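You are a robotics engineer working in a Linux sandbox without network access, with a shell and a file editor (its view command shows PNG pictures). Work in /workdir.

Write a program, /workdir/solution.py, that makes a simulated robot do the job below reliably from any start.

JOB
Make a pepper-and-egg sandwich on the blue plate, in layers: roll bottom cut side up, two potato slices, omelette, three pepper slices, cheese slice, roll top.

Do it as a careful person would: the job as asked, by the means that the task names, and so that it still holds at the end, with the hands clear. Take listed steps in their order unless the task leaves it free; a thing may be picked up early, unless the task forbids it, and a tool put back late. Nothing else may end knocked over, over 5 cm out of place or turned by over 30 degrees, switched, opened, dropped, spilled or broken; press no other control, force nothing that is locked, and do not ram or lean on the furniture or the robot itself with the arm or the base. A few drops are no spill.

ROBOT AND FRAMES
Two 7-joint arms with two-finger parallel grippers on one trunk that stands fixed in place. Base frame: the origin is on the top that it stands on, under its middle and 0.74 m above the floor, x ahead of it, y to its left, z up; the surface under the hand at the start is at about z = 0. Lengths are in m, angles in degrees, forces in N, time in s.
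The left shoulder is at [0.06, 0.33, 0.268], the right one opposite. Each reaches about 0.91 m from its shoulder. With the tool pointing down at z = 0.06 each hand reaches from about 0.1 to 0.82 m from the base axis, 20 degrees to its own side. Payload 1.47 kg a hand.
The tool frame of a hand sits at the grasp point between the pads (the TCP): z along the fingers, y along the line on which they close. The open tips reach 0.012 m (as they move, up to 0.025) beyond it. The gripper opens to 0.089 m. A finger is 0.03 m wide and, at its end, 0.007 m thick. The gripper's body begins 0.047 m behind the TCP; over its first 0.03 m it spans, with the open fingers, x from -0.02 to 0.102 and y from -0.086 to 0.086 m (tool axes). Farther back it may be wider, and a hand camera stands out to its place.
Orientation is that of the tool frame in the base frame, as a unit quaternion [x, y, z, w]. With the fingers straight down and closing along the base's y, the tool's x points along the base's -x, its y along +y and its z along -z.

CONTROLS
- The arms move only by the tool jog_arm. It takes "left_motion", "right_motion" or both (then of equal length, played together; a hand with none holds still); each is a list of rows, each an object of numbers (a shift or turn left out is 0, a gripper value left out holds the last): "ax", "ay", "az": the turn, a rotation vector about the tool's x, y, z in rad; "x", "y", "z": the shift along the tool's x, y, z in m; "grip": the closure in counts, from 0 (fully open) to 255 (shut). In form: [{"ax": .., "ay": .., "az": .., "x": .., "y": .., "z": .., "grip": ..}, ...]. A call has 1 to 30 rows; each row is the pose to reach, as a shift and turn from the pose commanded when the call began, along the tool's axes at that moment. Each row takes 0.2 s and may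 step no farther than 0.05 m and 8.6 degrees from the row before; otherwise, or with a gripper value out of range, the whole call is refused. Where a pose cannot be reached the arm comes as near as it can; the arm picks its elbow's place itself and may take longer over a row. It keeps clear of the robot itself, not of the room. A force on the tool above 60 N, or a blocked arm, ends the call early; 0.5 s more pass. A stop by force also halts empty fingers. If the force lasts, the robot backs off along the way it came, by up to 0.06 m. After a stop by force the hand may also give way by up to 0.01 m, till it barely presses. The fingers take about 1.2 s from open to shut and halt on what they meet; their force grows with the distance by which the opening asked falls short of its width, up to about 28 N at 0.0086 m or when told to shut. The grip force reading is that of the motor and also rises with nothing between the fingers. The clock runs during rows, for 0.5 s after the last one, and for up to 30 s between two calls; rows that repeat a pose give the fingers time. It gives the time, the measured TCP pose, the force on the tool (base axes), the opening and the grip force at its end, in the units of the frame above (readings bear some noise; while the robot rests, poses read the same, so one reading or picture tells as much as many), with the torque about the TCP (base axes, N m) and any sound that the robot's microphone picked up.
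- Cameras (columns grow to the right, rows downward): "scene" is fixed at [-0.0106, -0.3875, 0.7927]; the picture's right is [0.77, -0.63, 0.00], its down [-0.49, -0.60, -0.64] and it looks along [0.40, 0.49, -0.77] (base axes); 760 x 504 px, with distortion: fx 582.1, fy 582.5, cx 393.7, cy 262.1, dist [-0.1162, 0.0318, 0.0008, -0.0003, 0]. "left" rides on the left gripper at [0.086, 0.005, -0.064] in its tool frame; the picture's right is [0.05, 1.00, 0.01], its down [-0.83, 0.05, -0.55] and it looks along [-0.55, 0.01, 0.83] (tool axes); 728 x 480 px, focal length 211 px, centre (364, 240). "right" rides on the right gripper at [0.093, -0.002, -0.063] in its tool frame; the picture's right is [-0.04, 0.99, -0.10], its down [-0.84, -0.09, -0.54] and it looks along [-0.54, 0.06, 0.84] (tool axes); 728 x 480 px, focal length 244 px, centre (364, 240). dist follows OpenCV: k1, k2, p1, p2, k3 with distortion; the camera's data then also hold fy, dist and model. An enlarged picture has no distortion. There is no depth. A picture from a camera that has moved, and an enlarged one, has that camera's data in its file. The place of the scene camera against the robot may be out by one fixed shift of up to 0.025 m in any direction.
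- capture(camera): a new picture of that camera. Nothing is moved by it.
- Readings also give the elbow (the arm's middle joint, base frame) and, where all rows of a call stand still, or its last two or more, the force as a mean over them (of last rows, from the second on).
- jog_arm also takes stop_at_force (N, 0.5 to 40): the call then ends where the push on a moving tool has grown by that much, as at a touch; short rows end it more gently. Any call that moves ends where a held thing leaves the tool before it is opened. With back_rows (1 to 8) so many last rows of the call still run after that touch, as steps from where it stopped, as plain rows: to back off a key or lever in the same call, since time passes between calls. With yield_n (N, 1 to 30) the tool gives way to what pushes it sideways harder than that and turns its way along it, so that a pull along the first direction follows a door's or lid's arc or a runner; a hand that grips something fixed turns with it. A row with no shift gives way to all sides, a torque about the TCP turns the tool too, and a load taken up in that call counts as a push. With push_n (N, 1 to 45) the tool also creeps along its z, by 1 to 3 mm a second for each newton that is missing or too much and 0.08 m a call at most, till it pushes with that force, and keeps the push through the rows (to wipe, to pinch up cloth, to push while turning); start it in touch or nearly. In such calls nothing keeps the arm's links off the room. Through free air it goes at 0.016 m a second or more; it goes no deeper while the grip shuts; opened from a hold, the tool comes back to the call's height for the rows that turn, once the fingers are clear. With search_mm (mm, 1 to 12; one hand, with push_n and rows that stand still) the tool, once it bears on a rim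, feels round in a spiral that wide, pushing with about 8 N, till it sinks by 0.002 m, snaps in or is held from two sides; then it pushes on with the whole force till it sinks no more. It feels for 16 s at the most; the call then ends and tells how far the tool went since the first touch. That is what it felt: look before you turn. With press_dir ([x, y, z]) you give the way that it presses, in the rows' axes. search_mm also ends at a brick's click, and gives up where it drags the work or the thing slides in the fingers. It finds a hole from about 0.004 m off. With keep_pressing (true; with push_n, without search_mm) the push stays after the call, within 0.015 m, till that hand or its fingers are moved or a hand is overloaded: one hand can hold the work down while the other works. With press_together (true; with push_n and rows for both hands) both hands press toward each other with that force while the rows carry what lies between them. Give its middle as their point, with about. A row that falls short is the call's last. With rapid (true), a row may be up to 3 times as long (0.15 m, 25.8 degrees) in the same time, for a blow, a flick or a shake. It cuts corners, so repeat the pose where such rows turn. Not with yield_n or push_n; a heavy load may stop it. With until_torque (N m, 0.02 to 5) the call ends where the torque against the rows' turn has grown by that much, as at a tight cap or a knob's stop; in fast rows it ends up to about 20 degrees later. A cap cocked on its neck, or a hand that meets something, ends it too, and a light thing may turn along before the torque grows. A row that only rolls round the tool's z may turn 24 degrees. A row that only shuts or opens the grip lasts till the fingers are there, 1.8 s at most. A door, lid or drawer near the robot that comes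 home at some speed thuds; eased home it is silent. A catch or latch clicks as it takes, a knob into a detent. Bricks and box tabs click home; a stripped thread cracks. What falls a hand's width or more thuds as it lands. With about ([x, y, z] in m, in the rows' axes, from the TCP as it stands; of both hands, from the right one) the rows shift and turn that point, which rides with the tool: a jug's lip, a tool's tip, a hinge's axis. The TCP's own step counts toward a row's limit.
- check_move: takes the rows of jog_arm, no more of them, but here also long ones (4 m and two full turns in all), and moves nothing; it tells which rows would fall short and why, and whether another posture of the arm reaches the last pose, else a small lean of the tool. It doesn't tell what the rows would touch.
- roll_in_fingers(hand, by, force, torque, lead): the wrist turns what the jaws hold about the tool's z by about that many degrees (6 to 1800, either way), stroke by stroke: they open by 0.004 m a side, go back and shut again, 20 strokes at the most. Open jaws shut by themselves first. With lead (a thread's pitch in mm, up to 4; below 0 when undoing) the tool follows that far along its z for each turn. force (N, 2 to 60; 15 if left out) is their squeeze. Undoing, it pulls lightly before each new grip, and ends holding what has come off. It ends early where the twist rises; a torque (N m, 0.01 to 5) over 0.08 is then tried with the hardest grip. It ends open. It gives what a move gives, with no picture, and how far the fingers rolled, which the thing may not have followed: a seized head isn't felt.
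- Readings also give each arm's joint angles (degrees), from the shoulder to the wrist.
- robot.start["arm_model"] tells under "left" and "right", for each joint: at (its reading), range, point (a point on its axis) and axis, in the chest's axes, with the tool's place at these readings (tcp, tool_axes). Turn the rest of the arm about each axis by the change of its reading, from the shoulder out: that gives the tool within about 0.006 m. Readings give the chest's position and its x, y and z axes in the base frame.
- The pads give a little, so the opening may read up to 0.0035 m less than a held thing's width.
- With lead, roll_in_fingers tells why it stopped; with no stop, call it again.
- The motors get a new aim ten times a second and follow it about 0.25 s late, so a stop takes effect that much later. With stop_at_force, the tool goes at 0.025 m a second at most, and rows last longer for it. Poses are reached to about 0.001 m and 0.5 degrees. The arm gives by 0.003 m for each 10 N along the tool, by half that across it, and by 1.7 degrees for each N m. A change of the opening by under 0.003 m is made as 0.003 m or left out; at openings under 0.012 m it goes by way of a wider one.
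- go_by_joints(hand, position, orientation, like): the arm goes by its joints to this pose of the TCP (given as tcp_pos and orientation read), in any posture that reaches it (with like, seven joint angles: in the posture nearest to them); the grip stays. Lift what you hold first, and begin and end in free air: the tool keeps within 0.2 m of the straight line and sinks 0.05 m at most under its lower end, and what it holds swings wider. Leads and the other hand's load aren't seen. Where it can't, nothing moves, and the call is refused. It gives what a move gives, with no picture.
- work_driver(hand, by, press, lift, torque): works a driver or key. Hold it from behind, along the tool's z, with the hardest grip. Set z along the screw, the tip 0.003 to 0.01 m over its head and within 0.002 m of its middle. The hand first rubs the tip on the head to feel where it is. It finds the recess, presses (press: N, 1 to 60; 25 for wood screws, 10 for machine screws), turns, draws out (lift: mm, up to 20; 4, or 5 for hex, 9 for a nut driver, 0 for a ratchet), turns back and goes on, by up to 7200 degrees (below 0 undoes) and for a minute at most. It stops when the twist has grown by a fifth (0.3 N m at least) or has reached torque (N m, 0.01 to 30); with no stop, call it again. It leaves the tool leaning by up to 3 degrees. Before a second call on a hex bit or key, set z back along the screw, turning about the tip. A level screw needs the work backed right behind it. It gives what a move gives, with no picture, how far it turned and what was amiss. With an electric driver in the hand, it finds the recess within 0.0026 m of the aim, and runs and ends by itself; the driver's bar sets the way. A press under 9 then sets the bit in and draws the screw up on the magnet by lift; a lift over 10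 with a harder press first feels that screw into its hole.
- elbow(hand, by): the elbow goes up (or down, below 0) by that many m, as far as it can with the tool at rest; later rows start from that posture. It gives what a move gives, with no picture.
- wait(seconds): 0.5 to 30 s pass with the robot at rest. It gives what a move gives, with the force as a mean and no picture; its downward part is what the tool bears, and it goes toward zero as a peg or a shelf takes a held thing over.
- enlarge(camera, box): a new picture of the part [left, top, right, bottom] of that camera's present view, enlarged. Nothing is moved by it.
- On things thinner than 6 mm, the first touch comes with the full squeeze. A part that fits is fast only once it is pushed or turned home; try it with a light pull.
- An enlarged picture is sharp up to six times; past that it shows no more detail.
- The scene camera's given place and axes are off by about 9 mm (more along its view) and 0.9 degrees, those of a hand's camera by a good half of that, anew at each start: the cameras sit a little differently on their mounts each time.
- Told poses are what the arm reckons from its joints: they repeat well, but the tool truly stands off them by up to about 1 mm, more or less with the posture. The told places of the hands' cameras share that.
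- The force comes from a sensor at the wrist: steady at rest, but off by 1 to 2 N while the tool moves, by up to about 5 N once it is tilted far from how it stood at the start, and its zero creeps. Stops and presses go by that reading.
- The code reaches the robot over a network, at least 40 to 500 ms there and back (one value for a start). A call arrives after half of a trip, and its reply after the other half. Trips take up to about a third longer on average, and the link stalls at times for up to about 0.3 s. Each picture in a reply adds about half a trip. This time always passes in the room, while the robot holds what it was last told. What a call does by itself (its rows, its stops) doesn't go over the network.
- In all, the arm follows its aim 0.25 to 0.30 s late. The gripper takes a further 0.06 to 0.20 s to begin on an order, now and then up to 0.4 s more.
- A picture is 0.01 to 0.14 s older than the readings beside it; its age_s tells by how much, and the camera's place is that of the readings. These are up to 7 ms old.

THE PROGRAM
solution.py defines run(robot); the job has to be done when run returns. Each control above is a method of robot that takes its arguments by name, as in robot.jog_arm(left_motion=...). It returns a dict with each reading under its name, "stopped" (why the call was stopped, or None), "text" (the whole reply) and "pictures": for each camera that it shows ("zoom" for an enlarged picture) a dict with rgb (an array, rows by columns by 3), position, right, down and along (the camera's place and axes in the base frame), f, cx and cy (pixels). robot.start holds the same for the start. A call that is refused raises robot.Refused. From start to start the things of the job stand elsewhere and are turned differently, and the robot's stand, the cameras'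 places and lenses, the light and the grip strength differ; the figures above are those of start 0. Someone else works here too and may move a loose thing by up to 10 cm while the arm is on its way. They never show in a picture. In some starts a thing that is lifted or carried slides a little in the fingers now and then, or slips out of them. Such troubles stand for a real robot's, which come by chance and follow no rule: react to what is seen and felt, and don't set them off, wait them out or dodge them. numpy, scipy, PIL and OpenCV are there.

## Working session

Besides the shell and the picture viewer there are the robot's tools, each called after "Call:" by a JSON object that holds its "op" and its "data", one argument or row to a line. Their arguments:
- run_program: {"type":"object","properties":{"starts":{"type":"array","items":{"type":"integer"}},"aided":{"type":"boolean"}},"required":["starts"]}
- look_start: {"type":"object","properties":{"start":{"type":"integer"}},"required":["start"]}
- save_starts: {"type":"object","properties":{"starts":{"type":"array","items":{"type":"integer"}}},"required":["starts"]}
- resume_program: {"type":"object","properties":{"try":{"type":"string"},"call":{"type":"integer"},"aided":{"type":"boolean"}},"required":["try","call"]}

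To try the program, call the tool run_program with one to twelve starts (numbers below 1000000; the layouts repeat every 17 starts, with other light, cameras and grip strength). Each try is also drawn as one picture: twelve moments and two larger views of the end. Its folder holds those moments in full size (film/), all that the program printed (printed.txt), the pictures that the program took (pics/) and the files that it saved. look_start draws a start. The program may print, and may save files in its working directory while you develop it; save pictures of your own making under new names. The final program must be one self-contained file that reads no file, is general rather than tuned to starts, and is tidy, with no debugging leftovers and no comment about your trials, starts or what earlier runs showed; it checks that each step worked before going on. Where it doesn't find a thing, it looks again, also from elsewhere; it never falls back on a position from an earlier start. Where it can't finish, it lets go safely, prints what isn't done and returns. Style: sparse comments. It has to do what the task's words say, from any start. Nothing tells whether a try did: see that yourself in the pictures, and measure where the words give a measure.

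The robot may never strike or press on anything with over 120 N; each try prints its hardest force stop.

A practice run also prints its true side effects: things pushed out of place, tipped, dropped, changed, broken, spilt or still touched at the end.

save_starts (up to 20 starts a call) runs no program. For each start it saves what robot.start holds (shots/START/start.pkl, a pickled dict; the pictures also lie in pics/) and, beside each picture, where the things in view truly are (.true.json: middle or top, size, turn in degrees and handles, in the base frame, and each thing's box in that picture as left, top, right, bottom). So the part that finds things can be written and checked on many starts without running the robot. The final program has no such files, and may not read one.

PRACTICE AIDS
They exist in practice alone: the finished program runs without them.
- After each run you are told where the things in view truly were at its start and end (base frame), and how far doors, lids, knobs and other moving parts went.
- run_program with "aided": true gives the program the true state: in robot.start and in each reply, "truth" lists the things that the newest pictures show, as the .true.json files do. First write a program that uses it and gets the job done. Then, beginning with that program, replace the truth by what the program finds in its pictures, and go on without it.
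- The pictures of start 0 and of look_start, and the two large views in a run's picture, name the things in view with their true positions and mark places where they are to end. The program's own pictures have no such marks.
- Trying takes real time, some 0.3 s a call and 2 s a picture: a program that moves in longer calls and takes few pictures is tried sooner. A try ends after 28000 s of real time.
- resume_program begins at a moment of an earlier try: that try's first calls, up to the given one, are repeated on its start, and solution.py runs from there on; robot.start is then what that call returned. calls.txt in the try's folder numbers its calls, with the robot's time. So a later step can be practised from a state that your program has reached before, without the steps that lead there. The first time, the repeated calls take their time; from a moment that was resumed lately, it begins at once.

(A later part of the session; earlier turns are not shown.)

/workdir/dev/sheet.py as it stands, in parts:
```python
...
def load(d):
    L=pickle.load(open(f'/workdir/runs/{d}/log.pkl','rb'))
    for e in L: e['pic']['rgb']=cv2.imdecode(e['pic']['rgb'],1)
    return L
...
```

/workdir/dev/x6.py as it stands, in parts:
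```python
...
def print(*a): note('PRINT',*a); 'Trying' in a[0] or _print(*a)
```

Call:
{"op": "run_program", "data": {
  "starts": [459745,47,45,29,73421,39],
  "aided": true
}}

```text
start 459745: the program crashed; ended at 878 s after 418 calls; force stops 0; side effects: sub roll bottom broken; sub roll top broken; picture: runs/062_start459745/film.png
truly, at the start (base frame, m): roll bottom middle [0.436, 0.239, 0.012], turned -35.0 degrees; potato slice middle [0.343, -0.29, 0.013], turned -120.0 degrees; potato slice middle [0.41, -0.312, 0.013], turned -22.0 degrees; omelette middle [0.253, -0.256, 0.015], turned 89.0 degrees; roasted pepper slice middle [0.319, -0.198, 0.012], turned -82.0 degrees; roasted pepper slice middle [0.367, -0.191, 0.012], turned 112.0 degrees; roasted pepper slice middle [0.418, -0.155, 0.012], turned 105.0 degrees; cheese slice middle [0.229, 0.207, 0.03], turned 113.0 degrees; roll top middle [0.317, 0.23, 0.017], turned 98.0 degrees; blue oval plate middle [0.283, 0.022, 0.012], turned -102.0 degrees; black griddle middle [0.322, -0.243, 0.01], turned 97.0 degrees; cheddar block middle [0.224, 0.208, 0.015], turned 107.0 degrees; beech cutting board middle [0.312, -0.016, -0.002], turned -88.0 degrees
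truly, at the end (base frame, m): roll bottom middle [0.445, 0.231, 0.012], turned -35.0 degrees; potato slice middle [0.41, -0.312, 0.013], turned -22.0 degrees; omelette middle [0.253, -0.256, 0.015], turned 89.0 degrees; roasted pepper slice middle [0.367, -0.191, 0.012], turned 112.0 degrees; roasted pepper slice middle [0.418, -0.155, 0.012], turned 105.0 degrees; cheese slice middle [0.229, 0.207, 0.03], turned 113.0 degrees; roll top middle [0.32, 0.225, 0.017], turned 98.0 degrees; blue oval plate middle [0.283, 0.022, 0.012], turned -102.0 degrees; cheddar block middle [0.225, 0.208, 0.015], turned 107.0 degrees; beech cutting board middle [0.312, -0.017, -0.002], turned -88.0 degrees; napkin middle [0.135, -0.587, 0.009], its own corners [[0.182, -0.557, -0.007], [0.234, -0.629, -0.007], [0.136, -0.656, -0.007], [0.048, -0.467, -0.007]], 33% lying open; black griddle middle [0.322, -0.243, 0.01], turned 97.0 degrees
Traceback (most recent call last):
  File "solution.py", line 1222, in run
    raise SystemError('probe')
SystemError: probe

start 47: the program crashed; ended at 1491 s after 718 calls; force stops 0; side effects: sub roll bottom broken; sub roll top broken; picture: runs/062_start47/film.png
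truly, at the start (base frame, m): roll bottom middle [0.517, 0.211, 0.008], turned -73.0 degrees; potato slice middle [0.359, -0.336, 0.021], turned 146.0 degrees; potato slice middle [0.453, -0.311, 0.021], turned -156.0 degrees; omelette middle [0.292, -0.249, 0.023], turned -102.0 degrees; roasted pepper slice middle [0.357, -0.212, 0.02], turned -93.0 degrees; roasted pepper slice middle [0.405, -0.199, 0.02], turned -73.0 degrees; roasted pepper slice middle [0.456, -0.203, 0.02], turned 102.0 degrees; cheese slice middle [0.254, 0.196, 0.037], turned 2.0 degrees; roll top middle [0.382, 0.247, 0.025], turned 123.0 degrees; blue oval plate middle [0.315, -0.001, 0.02], turned -97.0 degrees; black griddle middle [0.356, -0.261, 0.019], turned 91.0 degrees; beech cutting board middle [0.346, -0.041, 0.006], turned -87.0 degrees; cheddar block middle [0.25, 0.197, 0.023], turned -152.0 degrees
truly, at the end (base frame, m): roll bottom middle [0.54, 0.207, 0.008], turned -73.0 degrees; potato slice middle [0.359, -0.336, 0.021], turned 146.0 degrees; omelette middle [0.292, -0.249, 0.023], turned -102.0 degrees; roasted pepper slice middle [0.357, -0.212, 0.02], turned -93.0 degrees; roasted pepper slice middle [0.406, -0.199, 0.02], turned -73.0 degrees; roasted pepper slice middle [0.457, -0.203, 0.02], turned 102.0 degrees; cheese slice middle [0.254, 0.196, 0.037], turned 2.0 degrees; roll top middle [0.387, 0.239, 0.025], turned 123.0 degrees; blue oval plate middle [0.315, -0.001, 0.02], turned -97.0 degrees; napkin middle [0.2, -0.578, 0.017], its own corners [[0.245, -0.545, 0.0], [0.301, -0.616, 0.0], [0.204, -0.647, 0.0], [0.108, -0.461, 0.0]], 33% lying open; cheddar block middle [0.251, 0.197, 0.023], turned -152.0 degrees; beech cutting board middle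 [0.346, -0.041, 0.006], turned -87.0 degrees; black griddle middle [0.356, -0.261, 0.019], turned 91.0 degrees
Traceback (most recent call last):
  File "solution.py", line 1222, in run
    raise SystemError('probe')
SystemError: probe

start 45: the program crashed; ended at 1660 s after 801 calls; force stops 0; side effects: sub roll bottom broken; sub roll top broken; picture: runs/062_start45/film.png
truly, at the start (base frame, m): roll bottom middle [0.514, 0.186, 0.008], turned -19.0 degrees; potato slice middle [0.312, -0.172, 0.013], turned 41.0 degrees; potato slice middle [0.231, -0.199, 0.013], turned -121.0 degrees; omelette middle [0.393, -0.241, 0.015], turned 96.0 degrees; roasted pepper slice middle [0.309, -0.312, 0.012], turned 49.0 degrees; roasted pepper slice middle [0.276, -0.278, 0.012], turned 83.0 degrees; roasted pepper slice middle [0.227, -0.278, 0.012], turned -55.0 degrees; cheese slice middle [0.254, 0.257, 0.032], turned 86.0 degrees; roll top middle [0.343, 0.247, 0.017], turned 90.0 degrees; blue oval plate middle [0.315, 0.039, 0.012], turned -79.0 degrees; black griddle middle [0.322, -0.245, 0.01], turned -93.0 degrees; beech cutting board middle [0.33, -0.004, -0.002], turned -92.0 degrees
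truly, at the end (base frame, m): roll bottom middle [0.525, 0.182, 0.007], turned -19.0 degrees; potato slice middle [0.312, -0.172, 0.013], turned 41.0 degrees; potato slice middle [0.231, -0.2, 0.013], turned -121.0 degrees; omelette middle [0.393, -0.241, 0.015], turned 96.0 degrees; roasted pepper slice middle [0.309, -0.312, 0.012], turned 49.0 degrees; roasted pepper slice middle [0.276, -0.278, 0.012], turned 83.0 degrees; roasted pepper slice middle [0.227, -0.278, 0.012], turned -55.0 degrees; cheese slice middle [0.254, 0.257, 0.032], turned 86.0 degrees; roll top middle [0.345, 0.248, 0.017], turned 90.0 degrees; blue oval plate middle [0.315, 0.039, 0.012], turned -79.0 degrees; cheddar block middle [0.253, 0.258, 0.017], turned 93.0 degrees; beech cutting board middle [0.33, -0.004, -0.002], turned -92.0 degrees; napkin middle [0.167, -0.565, 0.009], its own corners [[0.214, -0.535, -0.007], [0.266, -0.608, -0.007], [0.168, -0.634, -0.007], [0.081, -0.444, -0.007]], 33% lying open; black griddle middle [0.322, -0.245, 0.01], turned -93.0 degrees
Traceback (most recent call last):
  File "solution.py", line 1222, in run
    raise SystemError('probe')
SystemError: probe

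start 29: the program crashed; ended at 508 s after 231 calls; force stops 0; side effects: sub roll top broken; picture: runs/062_start29/film.png
truly, at the start (base frame, m): roll bottom middle [0.489, 0.071, 0.008], turned 96.0 degrees; potato slice middle [0.295, -0.342, 0.015], turned -78.0 degrees; potato slice middle [0.37, -0.341, 0.015], turned -88.0 degrees; omelette middle [0.225, -0.268, 0.017], turned -88.0 degrees; roasted pepper slice middle [0.295, -0.217, 0.014], turned -78.0 degrees; roasted pepper slice middle [0.349, -0.186, 0.014], turned -110.0 degrees; roasted pepper slice middle [0.38, -0.235, 0.014], turned -92.0 degrees; cheese slice middle [0.224, 0.213, 0.033], turned 12.0 degrees; roll top middle [0.402, 0.28, 0.019], turned -64.0 degrees; blue oval plate middle [0.297, -0.009, 0.014], turned -85.0 degrees; black griddle middle [0.291, -0.26, 0.012], turned 87.0 degrees; beech cutting board middle [0.314, -0.03, -0.001], turned -91.0 degrees; cheddar block middle [0.226, 0.216, 0.018], turned 18.0 degrees
truly, at the end (base frame, m): roll bottom middle [0.48, 0.068, 0.002], turned 92.0 degrees; omelette middle [0.221, -0.268, 0.017], turned -87.0 degrees; roasted pepper slice middle [0.29, -0.216, 0.014], turned -76.0 degrees; roasted pepper slice middle [0.344, -0.184, 0.014], turned -109.0 degrees; cheese slice middle [0.215, 0.213, 0.033], turned 13.0 degrees; roll top middle [0.392, 0.28, 0.019], turned -61.0 degrees; blue oval plate middle [0.29, -0.008, 0.014], turned -84.0 degrees; beech cutting board middle [0.304, -0.029, -0.001], turned -90.0 degrees; napkin middle [0.144, -0.561, 0.011], its own corners [[0.192, -0.531, -0.006], [0.242, -0.606, -0.006], [0.143, -0.63, -0.006], [0.06, -0.438, -0.006]], 33% lying open;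 cheddar block middle [0.217, 0.216, 0.018], turned 19.0 degrees; black griddle middle [0.287, -0.26, 0.012], turned 88.0 degrees
Traceback (most recent call last):
  File "solution.py", line 1222, in run
    raise SystemError('probe')
SystemError: probe

start 73421: the program crashed; ended at 1467 s after 761 calls; force stops 0; side effects: sub roll bottom broken; sub roll top broken; picture: runs/062_start73421/film.png
truly, at the start (base frame, m): roll bottom middle [0.471, 0.027, 0.011], turned -93.0 degrees; potato slice middle [0.421, -0.306, 0.012], turned 12.0 degrees; potato slice middle [0.504, -0.287, 0.012], turned -14.0 degrees; omelette middle [0.327, -0.256, 0.014], turned -88.0 degrees; roasted pepper slice middle [0.369, -0.179, 0.011], turned -43.0 degrees; roasted pepper slice middle [0.432, -0.179, 0.011], turned -68.0 degrees; roasted pepper slice middle [0.475, -0.165, 0.011], turned 138.0 degrees; cheese slice middle [0.232, 0.188, 0.027], turned 111.0 degrees; roll top middle [0.316, 0.263, 0.016], turned -35.0 degrees; blue oval plate middle [0.34, -0.004, 0.011], turned -79.0 degrees; black griddle middle [0.397, -0.254, 0.009], turned 101.0 degrees; cheddar block middle [0.228, 0.187, 0.013], turned -84.0 degrees; beech cutting board middle [0.38, -0.036, -0.003], turned -82.0 degrees
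truly, at the end (base frame, m): roll bottom middle [0.471, 0.017, 0.011], turned -93.0 degrees; omelette middle [0.327, -0.256, 0.014], turned -88.0 degrees; roasted pepper slice middle [0.369, -0.179, 0.011], turned -43.0 degrees; roasted pepper slice middle [0.476, -0.165, 0.011], turned 138.0 degrees; cheese slice middle [0.232, 0.188, 0.027], turned 111.0 degrees; roll top middle [0.321, 0.26, 0.016], turned -35.0 degrees; blue oval plate middle [0.341, -0.004, 0.011], turned -79.0 degrees; beech cutting board middle [0.38, -0.036, -0.003], turned -82.0 degrees; napkin middle [0.196, -0.581, 0.008], its own corners [[0.242, -0.548, -0.009], [0.296, -0.619, -0.009], [0.199, -0.649, -0.009], [0.104, -0.463, -0.009]], 33% lying open; cheddar block middle [0.229, 0.187, 0.013], turned -84.0 degrees; black griddle middle [0.398, -0.254, 0.009], turned 101.0 degrees
Traceback (most recent call last):
  File "solution.py", line 1222, in run
    raise SystemError('probe')
SystemError: probe

start 39: the program crashed; ended at 1670 s after 804 calls; force stops 0; side effects: sub roll bottom broken; sub roll top broken; picture: runs/062_start39/film.png
truly, at the start (base frame, m): roll bottom middle [0.523, 0.082, 0.006], turned 148.0 degrees; potato slice middle [0.319, -0.36, 0.011], turned -24.0 degrees; potato slice middle [0.406, -0.358, 0.011], turned 11.0 degrees; omelette middle [0.252, -0.319, 0.013], turned -92.0 degrees; roasted pepper slice middle [0.313, -0.282, 0.01], turned -111.0 degrees; roasted pepper slice middle [0.358, -0.269, 0.01], turned 58.0 degrees; roasted pepper slice middle [0.433, -0.26, 0.01], turned -79.0 degrees; cheese slice middle [0.272, 0.159, 0.027], turned -65.0 degrees; roll top middle [0.408, 0.25, 0.015], turned 67.0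 degrees; blue oval plate middle [0.311, -0.05, 0.01], turned -105.0 degrees; cheddar block middle [0.277, 0.157, 0.013], turned 117.0 degrees; beech cutting board middle [0.334, -0.083, -0.004], turned -92.0 degrees; black griddle middle [0.315, -0.308, 0.008], turned 88.0 degrees
truly, at the end (base frame, m): roll bottom middle [0.54, 0.071, 0.005], turned 147.0 degrees; potato slice middle [0.319, -0.36, 0.011], turned -24.0 degrees; potato slice middle [0.406, -0.358, 0.011], turned 11.0 degrees; omelette middle [0.252, -0.319, 0.013], turned -92.0 degrees; cheese slice middle [0.273, 0.159, 0.027], turned -65.0 degrees; roll top middle [0.409, 0.251, 0.015], turned 67.0 degrees; blue oval plate middle [0.311, -0.051, 0.01], turned -105.0 degrees; cheddar block middle [0.277, 0.157, 0.013], turned 117.0 degrees; beech cutting board middle [0.334, -0.083, -0.004], turned -92.0 degrees; napkin middle [0.203, -0.637, 0.008], its own corners [[0.247, -0.603, -0.009], [0.305, -0.672, -0.009], [0.209, -0.706, -0.009], [0.107, -0.523, -0.009]], 33% lying open; black griddle middle [0.315, -0.308, 0.008], turned 88.0 degrees
Traceback (most recent call last):
  File "solution.py", line 1222, in run
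    raise SystemError('probe')
SystemError: probe
```

```bash
cd /workdir; cat > dev/rec3.py <<'E'
import glob,pickle,sys,numpy as np
from collections import Counter
T=Counter();N=Counter()
for f in sorted(glob.glob(f'/workdir/runs/{sys.argv[1]}/rec.pkl')):
    R=pickle.load(open(f,'rb'))
    for kind in ('top','tom'):
        r=[x for x in R if x['kind'].endswith(kind)]
        if not r: continue
        v=[b for a,b in zip(r,r[1:]) if not a['hunt']]; calm=[x['q'][-1] for x in r if not x['hunt']]
        n=Counter(x['name'] for x in v); h=Counter(x['name'] for x in v if x['hunt']); T+=h; N+=n
        print(f.split('start')[1][:-8].ljust(6),kind,len(r),'A',[round(x['A']) for x in r[::20]],'gap %.2f F %.1f'%(np.mean([c[1] for c in calm]),np.mean([c[2] for c in calm])),' '.join(f'{k}:{h[k]}/{n[k]}' for k in sorted(n)))
print(' '.join(f'{k}:{T[k]}/{N[k]}' for k in sorted(N)))
E
python3 dev/rec3.py '062*'
```

```text
29     top 46 A [43, 30, 24] gap 1.46 F 5.0 k2:1/7 k3:2/7 k4:2/9 k5:2/8 one:0/5
29     tom 7 A [43] gap 1.52 F 5.3 k3:1/1
39     top 120 A [43, 39, 35, 35, 35, 33] gap 1.47 F 4.7 k2:3/24 k3:0/22 k4:1/21 k5:1/24 one:0/23
39     tom 120 A [44, 41, 39, 37, 34, 32] gap 1.65 F 4.3 k2:7/20 k3:6/16 k4:5/19 k5:2/20 one:0/19
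45     top 120 A [43, 43, 41, 34, 28, 24] gap 1.48 F 4.5 k2:4/24 k3:3/21 k4:1/21 k5:0/23 one:0/22
45     tom 120 A [43, 33, 33, 29, 27, 25] gap 1.54 F 4.2 k2:10/23 k3:2/20 k4:2/19 k5:2/19 one:0/20
459745 top 44 A [43, 31, 28] gap 1.43 F 5.2 k2:1/4 k3:4/7 k4:3/6 k5:0/6 one:1/6
459745 tom 65 A [44, 31, 26, 24] gap 1.86 F 5.3 k2:4/9 k3:1/7 k4:4/10 k5:3/9 one:2/10
47     top 120 A [43, 34, 30, 30, 28, 27] gap 1.48 F 5.0 k2:3/22 k3:3/22 k4:0/22 k5:4/20 one:1/22
47     tom 83 A [44, 36, 31, 27, 24] gap 1.54 F 4.1 k2:6/11 k3:5/13 k4:3/12 k5:4/12 one:1/11
73421  top 120 A [43, 43, 31, 32, 30, 27] gap 1.51 F 4.4 k2:4/20 k3:1/22 k4:1/23 k5:3/22 one:0/24
73421  tom 107 A [44, 37, 33, 31, 27, 27] gap 1.56 F 4.2 k2:7/21 k3:2/17 k4:5/19 k5:2/13 one:0/21
k2:50/185 k3:30/175 k4:27/181 k5:23/176 one:5/183
```

```bash
cd /workdir; ls; ls dev; cat dev/mk.sh; cat dev/ed.py; wc dev/p1_vision.py dev/p2_task.py dev/p3_dev.py
```

```text
dev
pics
runs
shots
solution.py
start0
aided1.py
base.py
cache
common.py
ed.py
ev.sh
final_033.txt
final_049.txt
final_051.txt
gaps.pkl
gaps.py
h.png
layers.py
lst.py
mk.sh
multi.py
n.sh
o.png
o2.png
old_p2.txt
p1_v23.txt
p1_v29.txt
p1_vision.py
p2_task.py
p2_v23.txt
p2_v29.txt
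p2_v33.txt
p2_v49.txt
p3_dev.py
pinches.py
probe.py
probe2.py
rec.py
rec2.py
rec3.py
rep.py
sc0.png
sc12.png
sc18.png
sc6.png
sheet.py
show.py
slides.py
stats.py
surveyonly.py
t1.py
t10.py
t2.py
t3.py
t4.py
t5.py
t6.py
t7.py
t8.py
t9.py
tc.py
tp.py
tq.py
u1.py
u2.log
u2.py
widths.py
x1.py
x10.py
x11.py
x2.py
x3.py
x4.py
x5.py
x6.py
x7.py
x8.py
x9.py
cd /workdir/dev; cat p1_vision.py p2_task.py > ../solution.py; [ "$1" = final ] || cat p3_dev.py $1 >> ../solution.py; python3 -m py_compile ../solution.py; rm -rf ../__pycache__
class Ed:
    def __init__(s,p): s.p='/workdir/dev/'+p; s.s=open(s.p).read()
    def sub(s,a,b,n=1):
        assert s.s.count(a)==n,(a,s.s.count(a)); s.s=s.s.replace(a,b); s.save()
    def cut(s,a,b,new=''):
        i=s.s.index(a); j=s.s.index(b,i) if b else len(s.s); s.s=s.s[:i]+new+s.s[j:]; s.save()
    def save(s): open(s.p,'w').write(s.s)
V,T,D=Ed('p1_vision.py'),Ed('p2_task.py'),Ed('p3_dev.py')
  400  2361 19031 dev/p1_vision.py
  718  3959 34012 dev/p2_task.py
   71   225  3491 dev/p3_dev.py
 1189  6545 56534 total
```

```bash
cd /workdir; cat dev/p1_vision.py
```

```text
"""Builds a pepper-and-egg sandwich on the blue plate, guided by the hand cameras and by touch."""
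from collections import Counter
from copy import copy
from dataclasses import dataclass, replace
from itertools import islice

import cv2
import numpy as np
from scipy import fft, ndimage
from scipy.spatial.transform import Rotation

MM = 0.001
UP = np.array([0.0, 0.0, 1.0])
DOWNWARD = np.diag([-1.0, 1.0, -1.0])
OPEN = 0.0887


def turn(degrees, axis="z"):
    return Rotation.from_euler(axis, degrees, degrees=True).as_matrix()


def spin(vector):
    return Rotation.from_rotvec(vector).as_matrix()


def slant(rot):
    return np.degrees(np.arccos(min(abs(rot[2, 2]), 1.0)))


def wrap(degrees, period=180):
    return (degrees + period / 2) % period - period / 2


def tip_reach(opening):
    """How far the finger tips stand beyond the TCP; they swing on 55 mm links."""
    return np.sqrt(0.055 ** 2 - (opening / 2 - 0.009) ** 2) - 0.0297


# ---------------------------------------------------------------- things

@dataclass(frozen=True)
class Kind:
    name: str
    size: tuple                        # usual length, width and height
    squareness: float                  # exponent of the outline, a superellipse
    rings: tuple                       # (share of the height, share of the outline) of what shows as its edge
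    tint: tuple                        # usual redness and yellowness, then their spreads
    rough: float = 1.2 * MM            # how far the true outline strays from the model
    contrast: tuple = (0.7, 1.5, 1.0)  # what brightness, redness and yellowness count for at its edge
    vary: float = 0.04                 # by what share its size may differ
    bare: float = 50                   # the percentage of its face that is free of glare and of other things


DOME = tuple((h, (1 - h ** 2.4) ** (1 / 2.4)) for h in (0, 0.25, 0.45, 0.62, 0.76, 0.87, 0.95, 0.99))
FACE, SLAB = ((1, 1),), ((0, 1), (1, 1))
PILLOW = ((0.25, 1), (0.9, 1), (1, 0.95))
BOTTOM = Kind("roll bottom", (0.160, 0.058, 0.017), 3.0, FACE, (0.15, 0.32, 0.08, 0.12))
POTATO = Kind("potato slice", (0.061, 0.043, 0.011), 2.0, ((0.97, 0.97),), (0.24, 0.58, 0.10, 0.17), 1.5 * MM)
OMELETTE = Kind("omelette", (0.139, 0.056, 0.015), 5.0, PILLOW, (0.2, 0.85, 0.11, 0.25), 2.5 * MM)
PEPPER = Kind("pepper slice", (0.063, 0.019, 0.009), 4.0, PILLOW, (1.25, 0.75, 0.25, 0.35), 1.5 * MM, (0, 1, 0),
              bare=10)
CHEESE = Kind("cheese slice", (0.125, 0.050, 0.005), 40.0, ((0.9, 1),), (0.32, 0.85, 0.12, 0.35))
LID = Kind("roll top", (0.160, 0.058, 0.027), 3.0, DOME, (0.39, 0.65, 0.10, 0.2), 1.5 * MM)
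PLATE = Kind("blue plate", (0.228, 0.139, 0.017), 2.0, ((0.72, 1), (0.84, 1)), (-0.22, -0.36, 0.15, 0.15),
             contrast=(0.1, 1, 1), bare=20)
GRIDDLE = Kind("griddle", (0.252, 0.234, 0.013), 14.0, ((0.9, 1),), (0.05, 0.05, 0.15, 0.15), 3 * MM,
               vary=0.09, bare=20)


@dataclass(eq=False)
class Thing:
    kind: Kind
    pos: np.ndarray
    rot: np.ndarray
    size: np.ndarray

    @property
    def yaw(self):
        return np.degrees(np.arctan2(self.rot[1, 0], self.rot[0, 0]))

    @property
    def tilt(self):
        return slant(self.rot)

    @property
    def top(self):
        return self.pos[2] + self.size[2] / 2

    @property
    def foot(self):
        return self.pos[2] - self.size[2] / 2

    @property
    def peak(self):
        return self.pos[2] + np.abs(self.rot[2]) @ self.size / 2

    def ring(self):
        angle = np.linspace(0, 2 * np.pi, 48, endpoint=False)
        circle = np.c_[np.cos(angle), np.sin(angle)]
        return circle / np.linalg.norm(circle, self.kind.squareness, axis=1, keepdims=True) * self.size[:2] / 2

    def corners(self, rings=None):
        ring = self.ring()
        return np.vstack([np.c_[ring * share, np.full(len(ring), (height - 0.5) * self.size[2])]
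                          for height, share in rings or self.kind.rings])

    def to_base(self, points):
        return points @ self.rot.T + self.pos

    def distance(self, points):
        """How far the points lie outside the footprint; below 0 inside."""
        hull = cv2.convexHull((self.to_base(self.corners(SLAB))[:, :2] / MM).astype(np.float32))
        return np.array([-cv2.pointPolygonTest(hull, (x / MM, y / MM), True) * MM for x, y, *_ in points])

    def unrolled(self):
        """The same thing rolled about its length till it lies flat or stands on edge."""
        along, across = self.rot[:, 0], turn(self.yaw)[:, 1]
        order = [0, 1, 2] if abs(self.rot[:, 1] @ across) > 0.57 else [0, 2, 1]
        return replace(self, rot=np.c_[along, across, np.cross(along, across)], size=self.size[order])

    def covers(self, point):
        return self.distance([point])[0] < 0


def lying(kind, pos, yaw, size=None):
    return Thing(kind, np.array(pos, float), turn(yaw), np.array(kind.size if size is None else size))


# ---------------------------------------------------------------- seeing

@dataclass(eq=False)
class Mount:
    """Place and axes of a hand's camera in its tool frame."""
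    pos: np.ndarray
    rot: np.ndarray


class View:
    """A picture from a hand's camera, with a mask of what the gripper leaves free."""

    def __init__(self, picture, mount, tool_pos, tool_rot, opening):
        self.mount, self.tool_pos, self.tool_rot = mount, tool_pos, tool_rot
        self.f, self.centre = picture["f"], np.array([picture["cx"], picture["cy"]]) - 0.5
        self.rgb = cv2.GaussianBlur(picture["rgb"].astype(np.float32), (0, 0), 0.7) + 20
        self.free = np.zeros(self.rgb.shape[:2], np.uint8)
        self.free[3:-3, 3:-3] = 1
        tip, inner = tip_reach(opening), opening / 2
        for side in (-1, 1):
            for ys, zs in (((inner - 0.001, inner + 0.011), (tip - 0.045, tip + 0.001)),
                           ((inner - 0.005, inner + 0.04), (-0.065, tip - 0.04)),
                           ((0, 0.07), (-0.08, -0.055))):
                box = np.array([[x, side * y, z] for x in (-0.016, 0.016) for y in ys for z in zs])
                self.blank(self.free, box @ tool_rot.T + tool_pos)

    @property
    def pos(self):
        return self.tool_pos + self.tool_rot @ self.mount.pos

    @property
    def rot(self):
        return self.tool_rot @ self.mount.rot

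    def project(self, points):
        local = (points - self.pos) @ self.rot
        return np.clip(self.centre + self.f * local[..., :2] / np.maximum(local[..., 2:], MM), -4000, 4000)

    def blank(self, mask, points):
        hull = cv2.convexHull(self.project(points).round().astype(np.int32))
        cv2.fillConvexPoly(mask, hull, 0)
        cv2.polylines(mask, [hull], True, 0, 3)

    def without(self, things):
        """The same view, ignoring what these things cover."""
        view = copy(self)
        view.free = self.free.copy()
        for thing in things:
            self.blank(view.free, thing.to_base(thing.corners(DOME if thing.kind is LID else SLAB)))
        return view


def sample(image, pixels):
    flat = pixels.astype(np.float32).reshape(len(pixels), -1, 2)
    return cv2.remap(image, flat, None, cv2.INTER_LINEAR, borderMode=cv2.BORDER_REPLICATE).reshape(
        pixels.shape[:-1] + image.shape[2:])


OUTLINE_POINTS = 72
OPPONENTS = np.float32([[1 / 3, 1 / 3, 1 / 3], [1, -1, 0], [0.5, 0.5, -1]]).T  # brightness, redness, yellowness


def outline(thing, view):
    """Points on the visible outline: in the thing's frame, in the picture, and their outward normals."""
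    corners = thing.corners()
    hull = cv2.convexHull(view.project(thing.to_base(corners)).astype(np.float32), returnPoints=False)[:, 0]
    loop = corners[np.r_[hull, hull[0]]]
    run = np.r_[0, np.cumsum(np.linalg.norm(np.diff(loop, axis=0) / np.sqrt(thing.size[[0, 1, 1]]), axis=1))]
    at = (np.arange(OUTLINE_POINTS) + 0.5) / OUTLINE_POINTS * run[-1]
    points = np.column_stack([np.interp(at, run, column) for column in loop.T])
    along = np.diff(view.project(thing.to_base(loop)), axis=0)[np.searchsorted(run, at) - 1]
    normals = along[:, ::-1] * [1, -1] / (np.linalg.norm(along, axis=1, keepdims=True) + 1e-9)
    pixels = view.project(thing.to_base(points))
    seen = sample(view.free, pixels) > 0
    return points[seen], pixels[seen], normals[seen]


def edge_strength(kind, view, pixels, normals, offsets):
    """Colour change across the outline, for each point and each offset along its normal."""
    across = pixels[:, None] + offsets[:, None] * normals[:, None]
    along = (normals[:, ::-1] * [1, -1])[:, None]
    profile = sum(sample(view.rgb, across + k * along) for k in (-1.5, 0, 1.5))
    step = offsets[1] - offsets[0]
    change = ndimage.gaussian_filter1d(profile, 0.7 / step, axis=1, order=1, mode="nearest") / step
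    level = ndimage.uniform_filter1d(profile, int(16 / step) | 1, axis=1, mode="nearest")
    if kind is PEPPER:
        level = level[..., :1]
    return np.linalg.norm(change / level @ OPPONENTS * kind.contrast, axis=2)


def edge_equations(thing, view, search):
    """Weighted linear equations that draw the outline to the nearest strong edges."""
    points, pixels, normals = outline(thing, view)
    if len(points) < 8:
        return np.zeros((0, 8)), np.zeros((0, 6)), np.zeros(0), np.zeros(0)
    local = (thing.to_base(points) - view.pos) @ view.rot
    depth = local[:, 2:]
    slope = view.f / depth * np.c_[normals, -np.sum(normals * local[:, :2] / depth, axis=1)]
    scale = np.linalg.norm(slope, axis=1)
    spread = np.clip(max(search, thing.kind.rough) * scale, 1.2, 16)
    offsets = np.arange(-np.ceil(2.5 * spread.max()) - 2, np.ceil(2.5 * spread.max()) + 2.1, 1 / 3)
    strength = edge_strength(thing.kind, view, pixels, normals, offsets)
    peaks = np.where(strength >= ndimage.maximum_filter1d(strength, 5, axis=1), strength, 0)
    best = np.argmax(np.sqrt(peaks) * np.exp(-0.5 * (offsets / spread[:, None]) ** 2), axis=1)
    found = peaks[np.arange(len(best)), best]
    noise = np.hypot(0.5, scale * thing.kind.rough / 2)[:, None]
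    own = slope @ view.rot.T @ thing.rot
    by_thing = np.c_[own, np.cross(points, own), own[:, :2] * points[:, :2]]
    by_mount = np.c_[-slope, np.cross(slope, local)]
    return by_thing / noise, by_mount / noise, offsets[best] / noise[:, 0], 0.25 * found ** 2 / (found ** 2 + 0.02 ** 2)


def slack(shift=(15, 15, 8), tilt=(0.3, 0.3), yaw=15, size=0.04):
    """How far a fit may stray from its first guess, in mm, degrees and shares of the size."""
    return np.r_[np.array(shift) * MM, np.radians([*tilt, yaw]), size, size]


MOUNT_SLACK = np.r_[4 * MM, 4 * MM, 7 * MM, [np.radians(0.5)] * 3]


def fit(things, views, slacks, searches=(5, 3, 2, 1.5, 1, 1), mounts=()):
    """Moves the things, and the given camera mounts, till their outlines lie on edges in all views."""
    sigma = np.concatenate([*slacks, *[MOUNT_SLACK] * len(mounts)])
    moved = np.zeros(len(sigma))
    first = {part: 8 * i for i, part in enumerate(things)}
    first.update({mount: 8 * len(things) + 6 * i for i, mount in enumerate(mounts)})
    for search in searches:
        blocks = []
        for thing in things:
            for view in views:
                by_thing, by_mount, gap, weight = edge_equations(thing, view, search * MM)
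                block = np.zeros((len(gap), len(sigma)))
                block[:, first[thing]:first[thing] + 8] = by_thing
                if view.mount in first:
                    block[:, first[view.mount]:first[view.mount] + 6] = by_mount
                blocks.append((block * sigma, gap, weight))
        matrix, gap, weight = map(np.concatenate, zip(*blocks))
        step = np.zeros(len(sigma))
        for tolerance in (3 * search, 1.5 * search, max(search / 2, 1.2), max(search / 3, 1.2)):
            weighted = matrix.T * weight / (1 + ((gap - matrix @ step) / tolerance) ** 2)
            step = np.linalg.solve(weighted @ matrix + np.eye(len(sigma)), weighted @ gap - moved)
        moved += step
        for part, start in first.items():
            change = (step * sigma)[start:start + 8]
            part.pos = part.pos + part.rot @ change[:3]
            part.rot = part.rot @ spin(change[3:6])
            if isinstance(part, Thing):
                part.size = part.size * np.r_[1 + change[6:], 1]


def support(thing, views):
    """The share of the visible outline that lies on an edge, and how much of the outline is visible."""
    scores = []
    offsets = np.arange(-8, 8.1, 0.5)
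    for view in views:
        points, pixels, normals = outline(thing, view)
        if len(points) >= 8:
            strength = edge_strength(thing.kind, view, pixels, normals, offsets)
            depth = (thing.to_base(points) - view.pos) @ view.rot[:, 2:]
            near = np.abs(offsets) <= 0.7 + thing.kind.rough * view.f / depth
            peak = np.max(strength * near * (strength >= ndimage.maximum_filter1d(strength, 5, axis=1)), axis=1)
            scores.extend(peak ** 2 / (peak ** 2 + (2 * np.median(strength, axis=1)) ** 2 + 0.012 ** 2))
    return np.sum(scores) / max(len(scores), 0.4 * OUTLINE_POINTS), len(scores) / OUTLINE_POINTS


def tint_error(kind, rgb):
    tint = (np.log(rgb) @ OPPONENTS)[..., 1:]
    return np.sum(((tint - kind.tint[:2]) / kind.tint[2:]) ** 2, axis=-1)


def belief(thing, views):
    """About 1 where outline, colour and size all agree with the pictures; under 0.5 where they don't."""
    errors = []
    for view in views:
        pixels = view.project(thing.to_base(thing.corners(((0.9, 0.35), (0.9, 0.6), (0.9, 0.8)))))
        pixels = pixels[sample(view.free, pixels) > 0]
        if len(pixels) >= 12:
            errors.append(np.percentile(tint_error(thing.kind, sample(view.rgb, pixels)), thing.kind.bare))
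    if not errors:
        return 0.0
    misfit = np.abs(np.log(np.sort(thing.size) / np.sort(thing.kind.size))).max()
    return support(thing, views)[0] - 0.015 * np.percentile(errors, 30) - 25 * max(misfit - thing.kind.vary, 0) ** 2


class Plan:
    """The edges and colours that some views show, as seen from above on a level plane."""

    CELL = 2 * MM

    def __init__(self, views, height, area):
        self.height = height
        self.xs, self.ys = np.arange(*area[0], self.CELL), np.arange(*area[1], self.CELL)
        grid = np.stack(np.meshgrid(self.xs, self.ys, height, indexing="ij"), -1)[:, :, 0].astype(np.float32)
        edges, rgb, total = 0, 1e-3, 1e-5
        for view in views:
            pixels = view.project(grid)
            image = sample(view.rgb, pixels)
            steep = (view.pos[2] - height) / np.linalg.norm(grid - view.pos, axis=2)
            weight = cv2.erode(sample(view.free, pixels), np.ones((3, 3))) * steep ** 4
            shades = np.log(image) @ OPPONENTS * np.float32(Kind.contrast)
            dx, dy = np.gradient(cv2.GaussianBlur(shades, (0, 0), 0.7), axis=(0, 1))
            power = np.sum(dx ** 2 + dy ** 2, axis=2)
            edges = edges + weight * np.sum((dx + 1j * dy) ** 2, axis=2) / (power + 0.025 ** 2)
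            rgb, total = rgb + weight[..., None] * image, total + weight
        self.edges, self.rgb = edges / total, rgb / total[..., None]

    def guesses(self, kind, count):
        """The likeliest poses for a kind, by matching its outline and colour at every turn."""
        half = int(0.6 * np.hypot(*kind.size[:2]) / self.CELL) + 3
        shape = [fft.next_fast_len(n + 2 * half) for n in self.edges.shape]
        edges = fft.fft2(self.edges.astype(np.complex64), shape)
        colour = fft.fft2(np.exp(-tint_error(kind, self.rgb) / 8).astype(np.float32), shape)
        steps = np.arange(half, -half - 1, -1) * self.CELL
        yaws = np.arange(0, 180, 5 if kind.size[0] > 0.1 else 10)
        scores = []
        for yaw in yaws:
            own = (steps[:, None] + 1j * steps) * np.exp(-1j * np.radians(yaw))
            level = np.linalg.norm([2 * own.real / kind.size[0], 2 * own.imag / kind.size[1]], kind.squareness, axis=0)
            dx, dy = np.gradient(level)
            slope = np.hypot(dx, dy) + 1e-9
            band = np.exp(-0.5 * ((level - 1) / slope) ** 2) / np.sqrt(slope)
            match = edges * fft.fft2((band / band.sum() * ((dx - 1j * dy) / slope) ** 2).astype(np.complex64), shape)
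            match += colour * fft.fft2(((level < 1) * 0.25 / np.sum(level < 1)).astype(np.float32), shape)
            scores.append(fft.ifft2(match).real[half:half + len(self.xs), half:half + len(self.ys)])
        best, turned = np.max(scores, axis=0), np.argmax(scores, axis=0)
        peaks = sorted(np.argwhere(best == ndimage.maximum_filter(best, 11)), key=lambda p: -best[tuple(p)])
        z = self.height - (outline_share(kind) - 0.5) * kind.size[2]
        return [lying(kind, [self.xs[i], self.ys[j], z], yaws[turned[i, j]]) for i, j in peaks[:count]]


def outline_share(kind):
    return 0.35 if kind is LID else np.mean([height for height, _ in kind.rings])


def free_slack(thing):
    if thing.kind in (BOTTOM, LID) or thing.tilt > 4:
        return slack(tilt=(10, 6))
    return slack(size=thing.kind.vary)


def refit(thing, views, freedom, searches=(4, 3, 2, 1.5, 1), shifts=(0,)):
    """The best of some fits that begin at shifts along the thing, as (belief, thing)."""
    fits = [replace(thing, pos=thing.pos + shift * thing.rot[:, 0]) for shift in shifts]
    for guess in fits:
        fit([guess], views, [freedom], searches)
    return max(((belief(guess, views), guess) for guess in fits),
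               key=lambda pair: pair[0] - np.linalg.norm(pair[1].pos - thing.pos))


def search(kind, views, foot, area, count):
    """Candidates for a kind that lies about at that height in the area, as (belief, thing)."""
    for guess in Plan(views, foot + outline_share(kind) * kind.size[2], area).guesses(kind, count):
        score, thing = refit(guess, views, free_slack(guess),
                             (15, 15, 10, 5, 3) if kind is GRIDDLE else (7, 7, 5, 3, 2, 1.5, 1))
        if 0.2 < score < 0.85 and kind not in (PLATE, GRIDDLE):
            tipped = refit(thing, views, slack((15, 15, 15), (20, 15), size=0.02), (10, 7, 5, 3, 2, 1.5, 1))
            if tipped[0] > score + 0.06 and tipped[1].tilt > 6:
                score, thing = tipped
        yield score, thing.unrolled() if kind is PEPPER else thing


def red_lumps(views, space):
    """Guesses at pepper slices in any pose, from where in the space the views see red."""
    grid = np.stack(np.meshgrid(*(np.arange(*span, 3 * MM) for span in space), indexing="ij"), -1)
    votes = sum(sample(view.free * np.sign(10 - tint_error(PEPPER, view.rgb)), view.project(grid)) for view in views)
    labels, _ = ndimage.label(votes > 1.5)
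    for label in np.flatnonzero(np.bincount(labels.ravel()) > 60)[1:]:
        points = grid[labels == label]
        x, y, z = np.linalg.eigh(np.cov(points.T))[1][:, -1]
        for roll in (0, 60, 120):
            rot = Rotation.from_euler("ZY", [np.arctan2(y, x), -np.arcsin(z)]).as_matrix() @ turn(roll, "x")
            yield Thing(PEPPER, points.mean(axis=0), rot, np.array(PEPPER.size))
```

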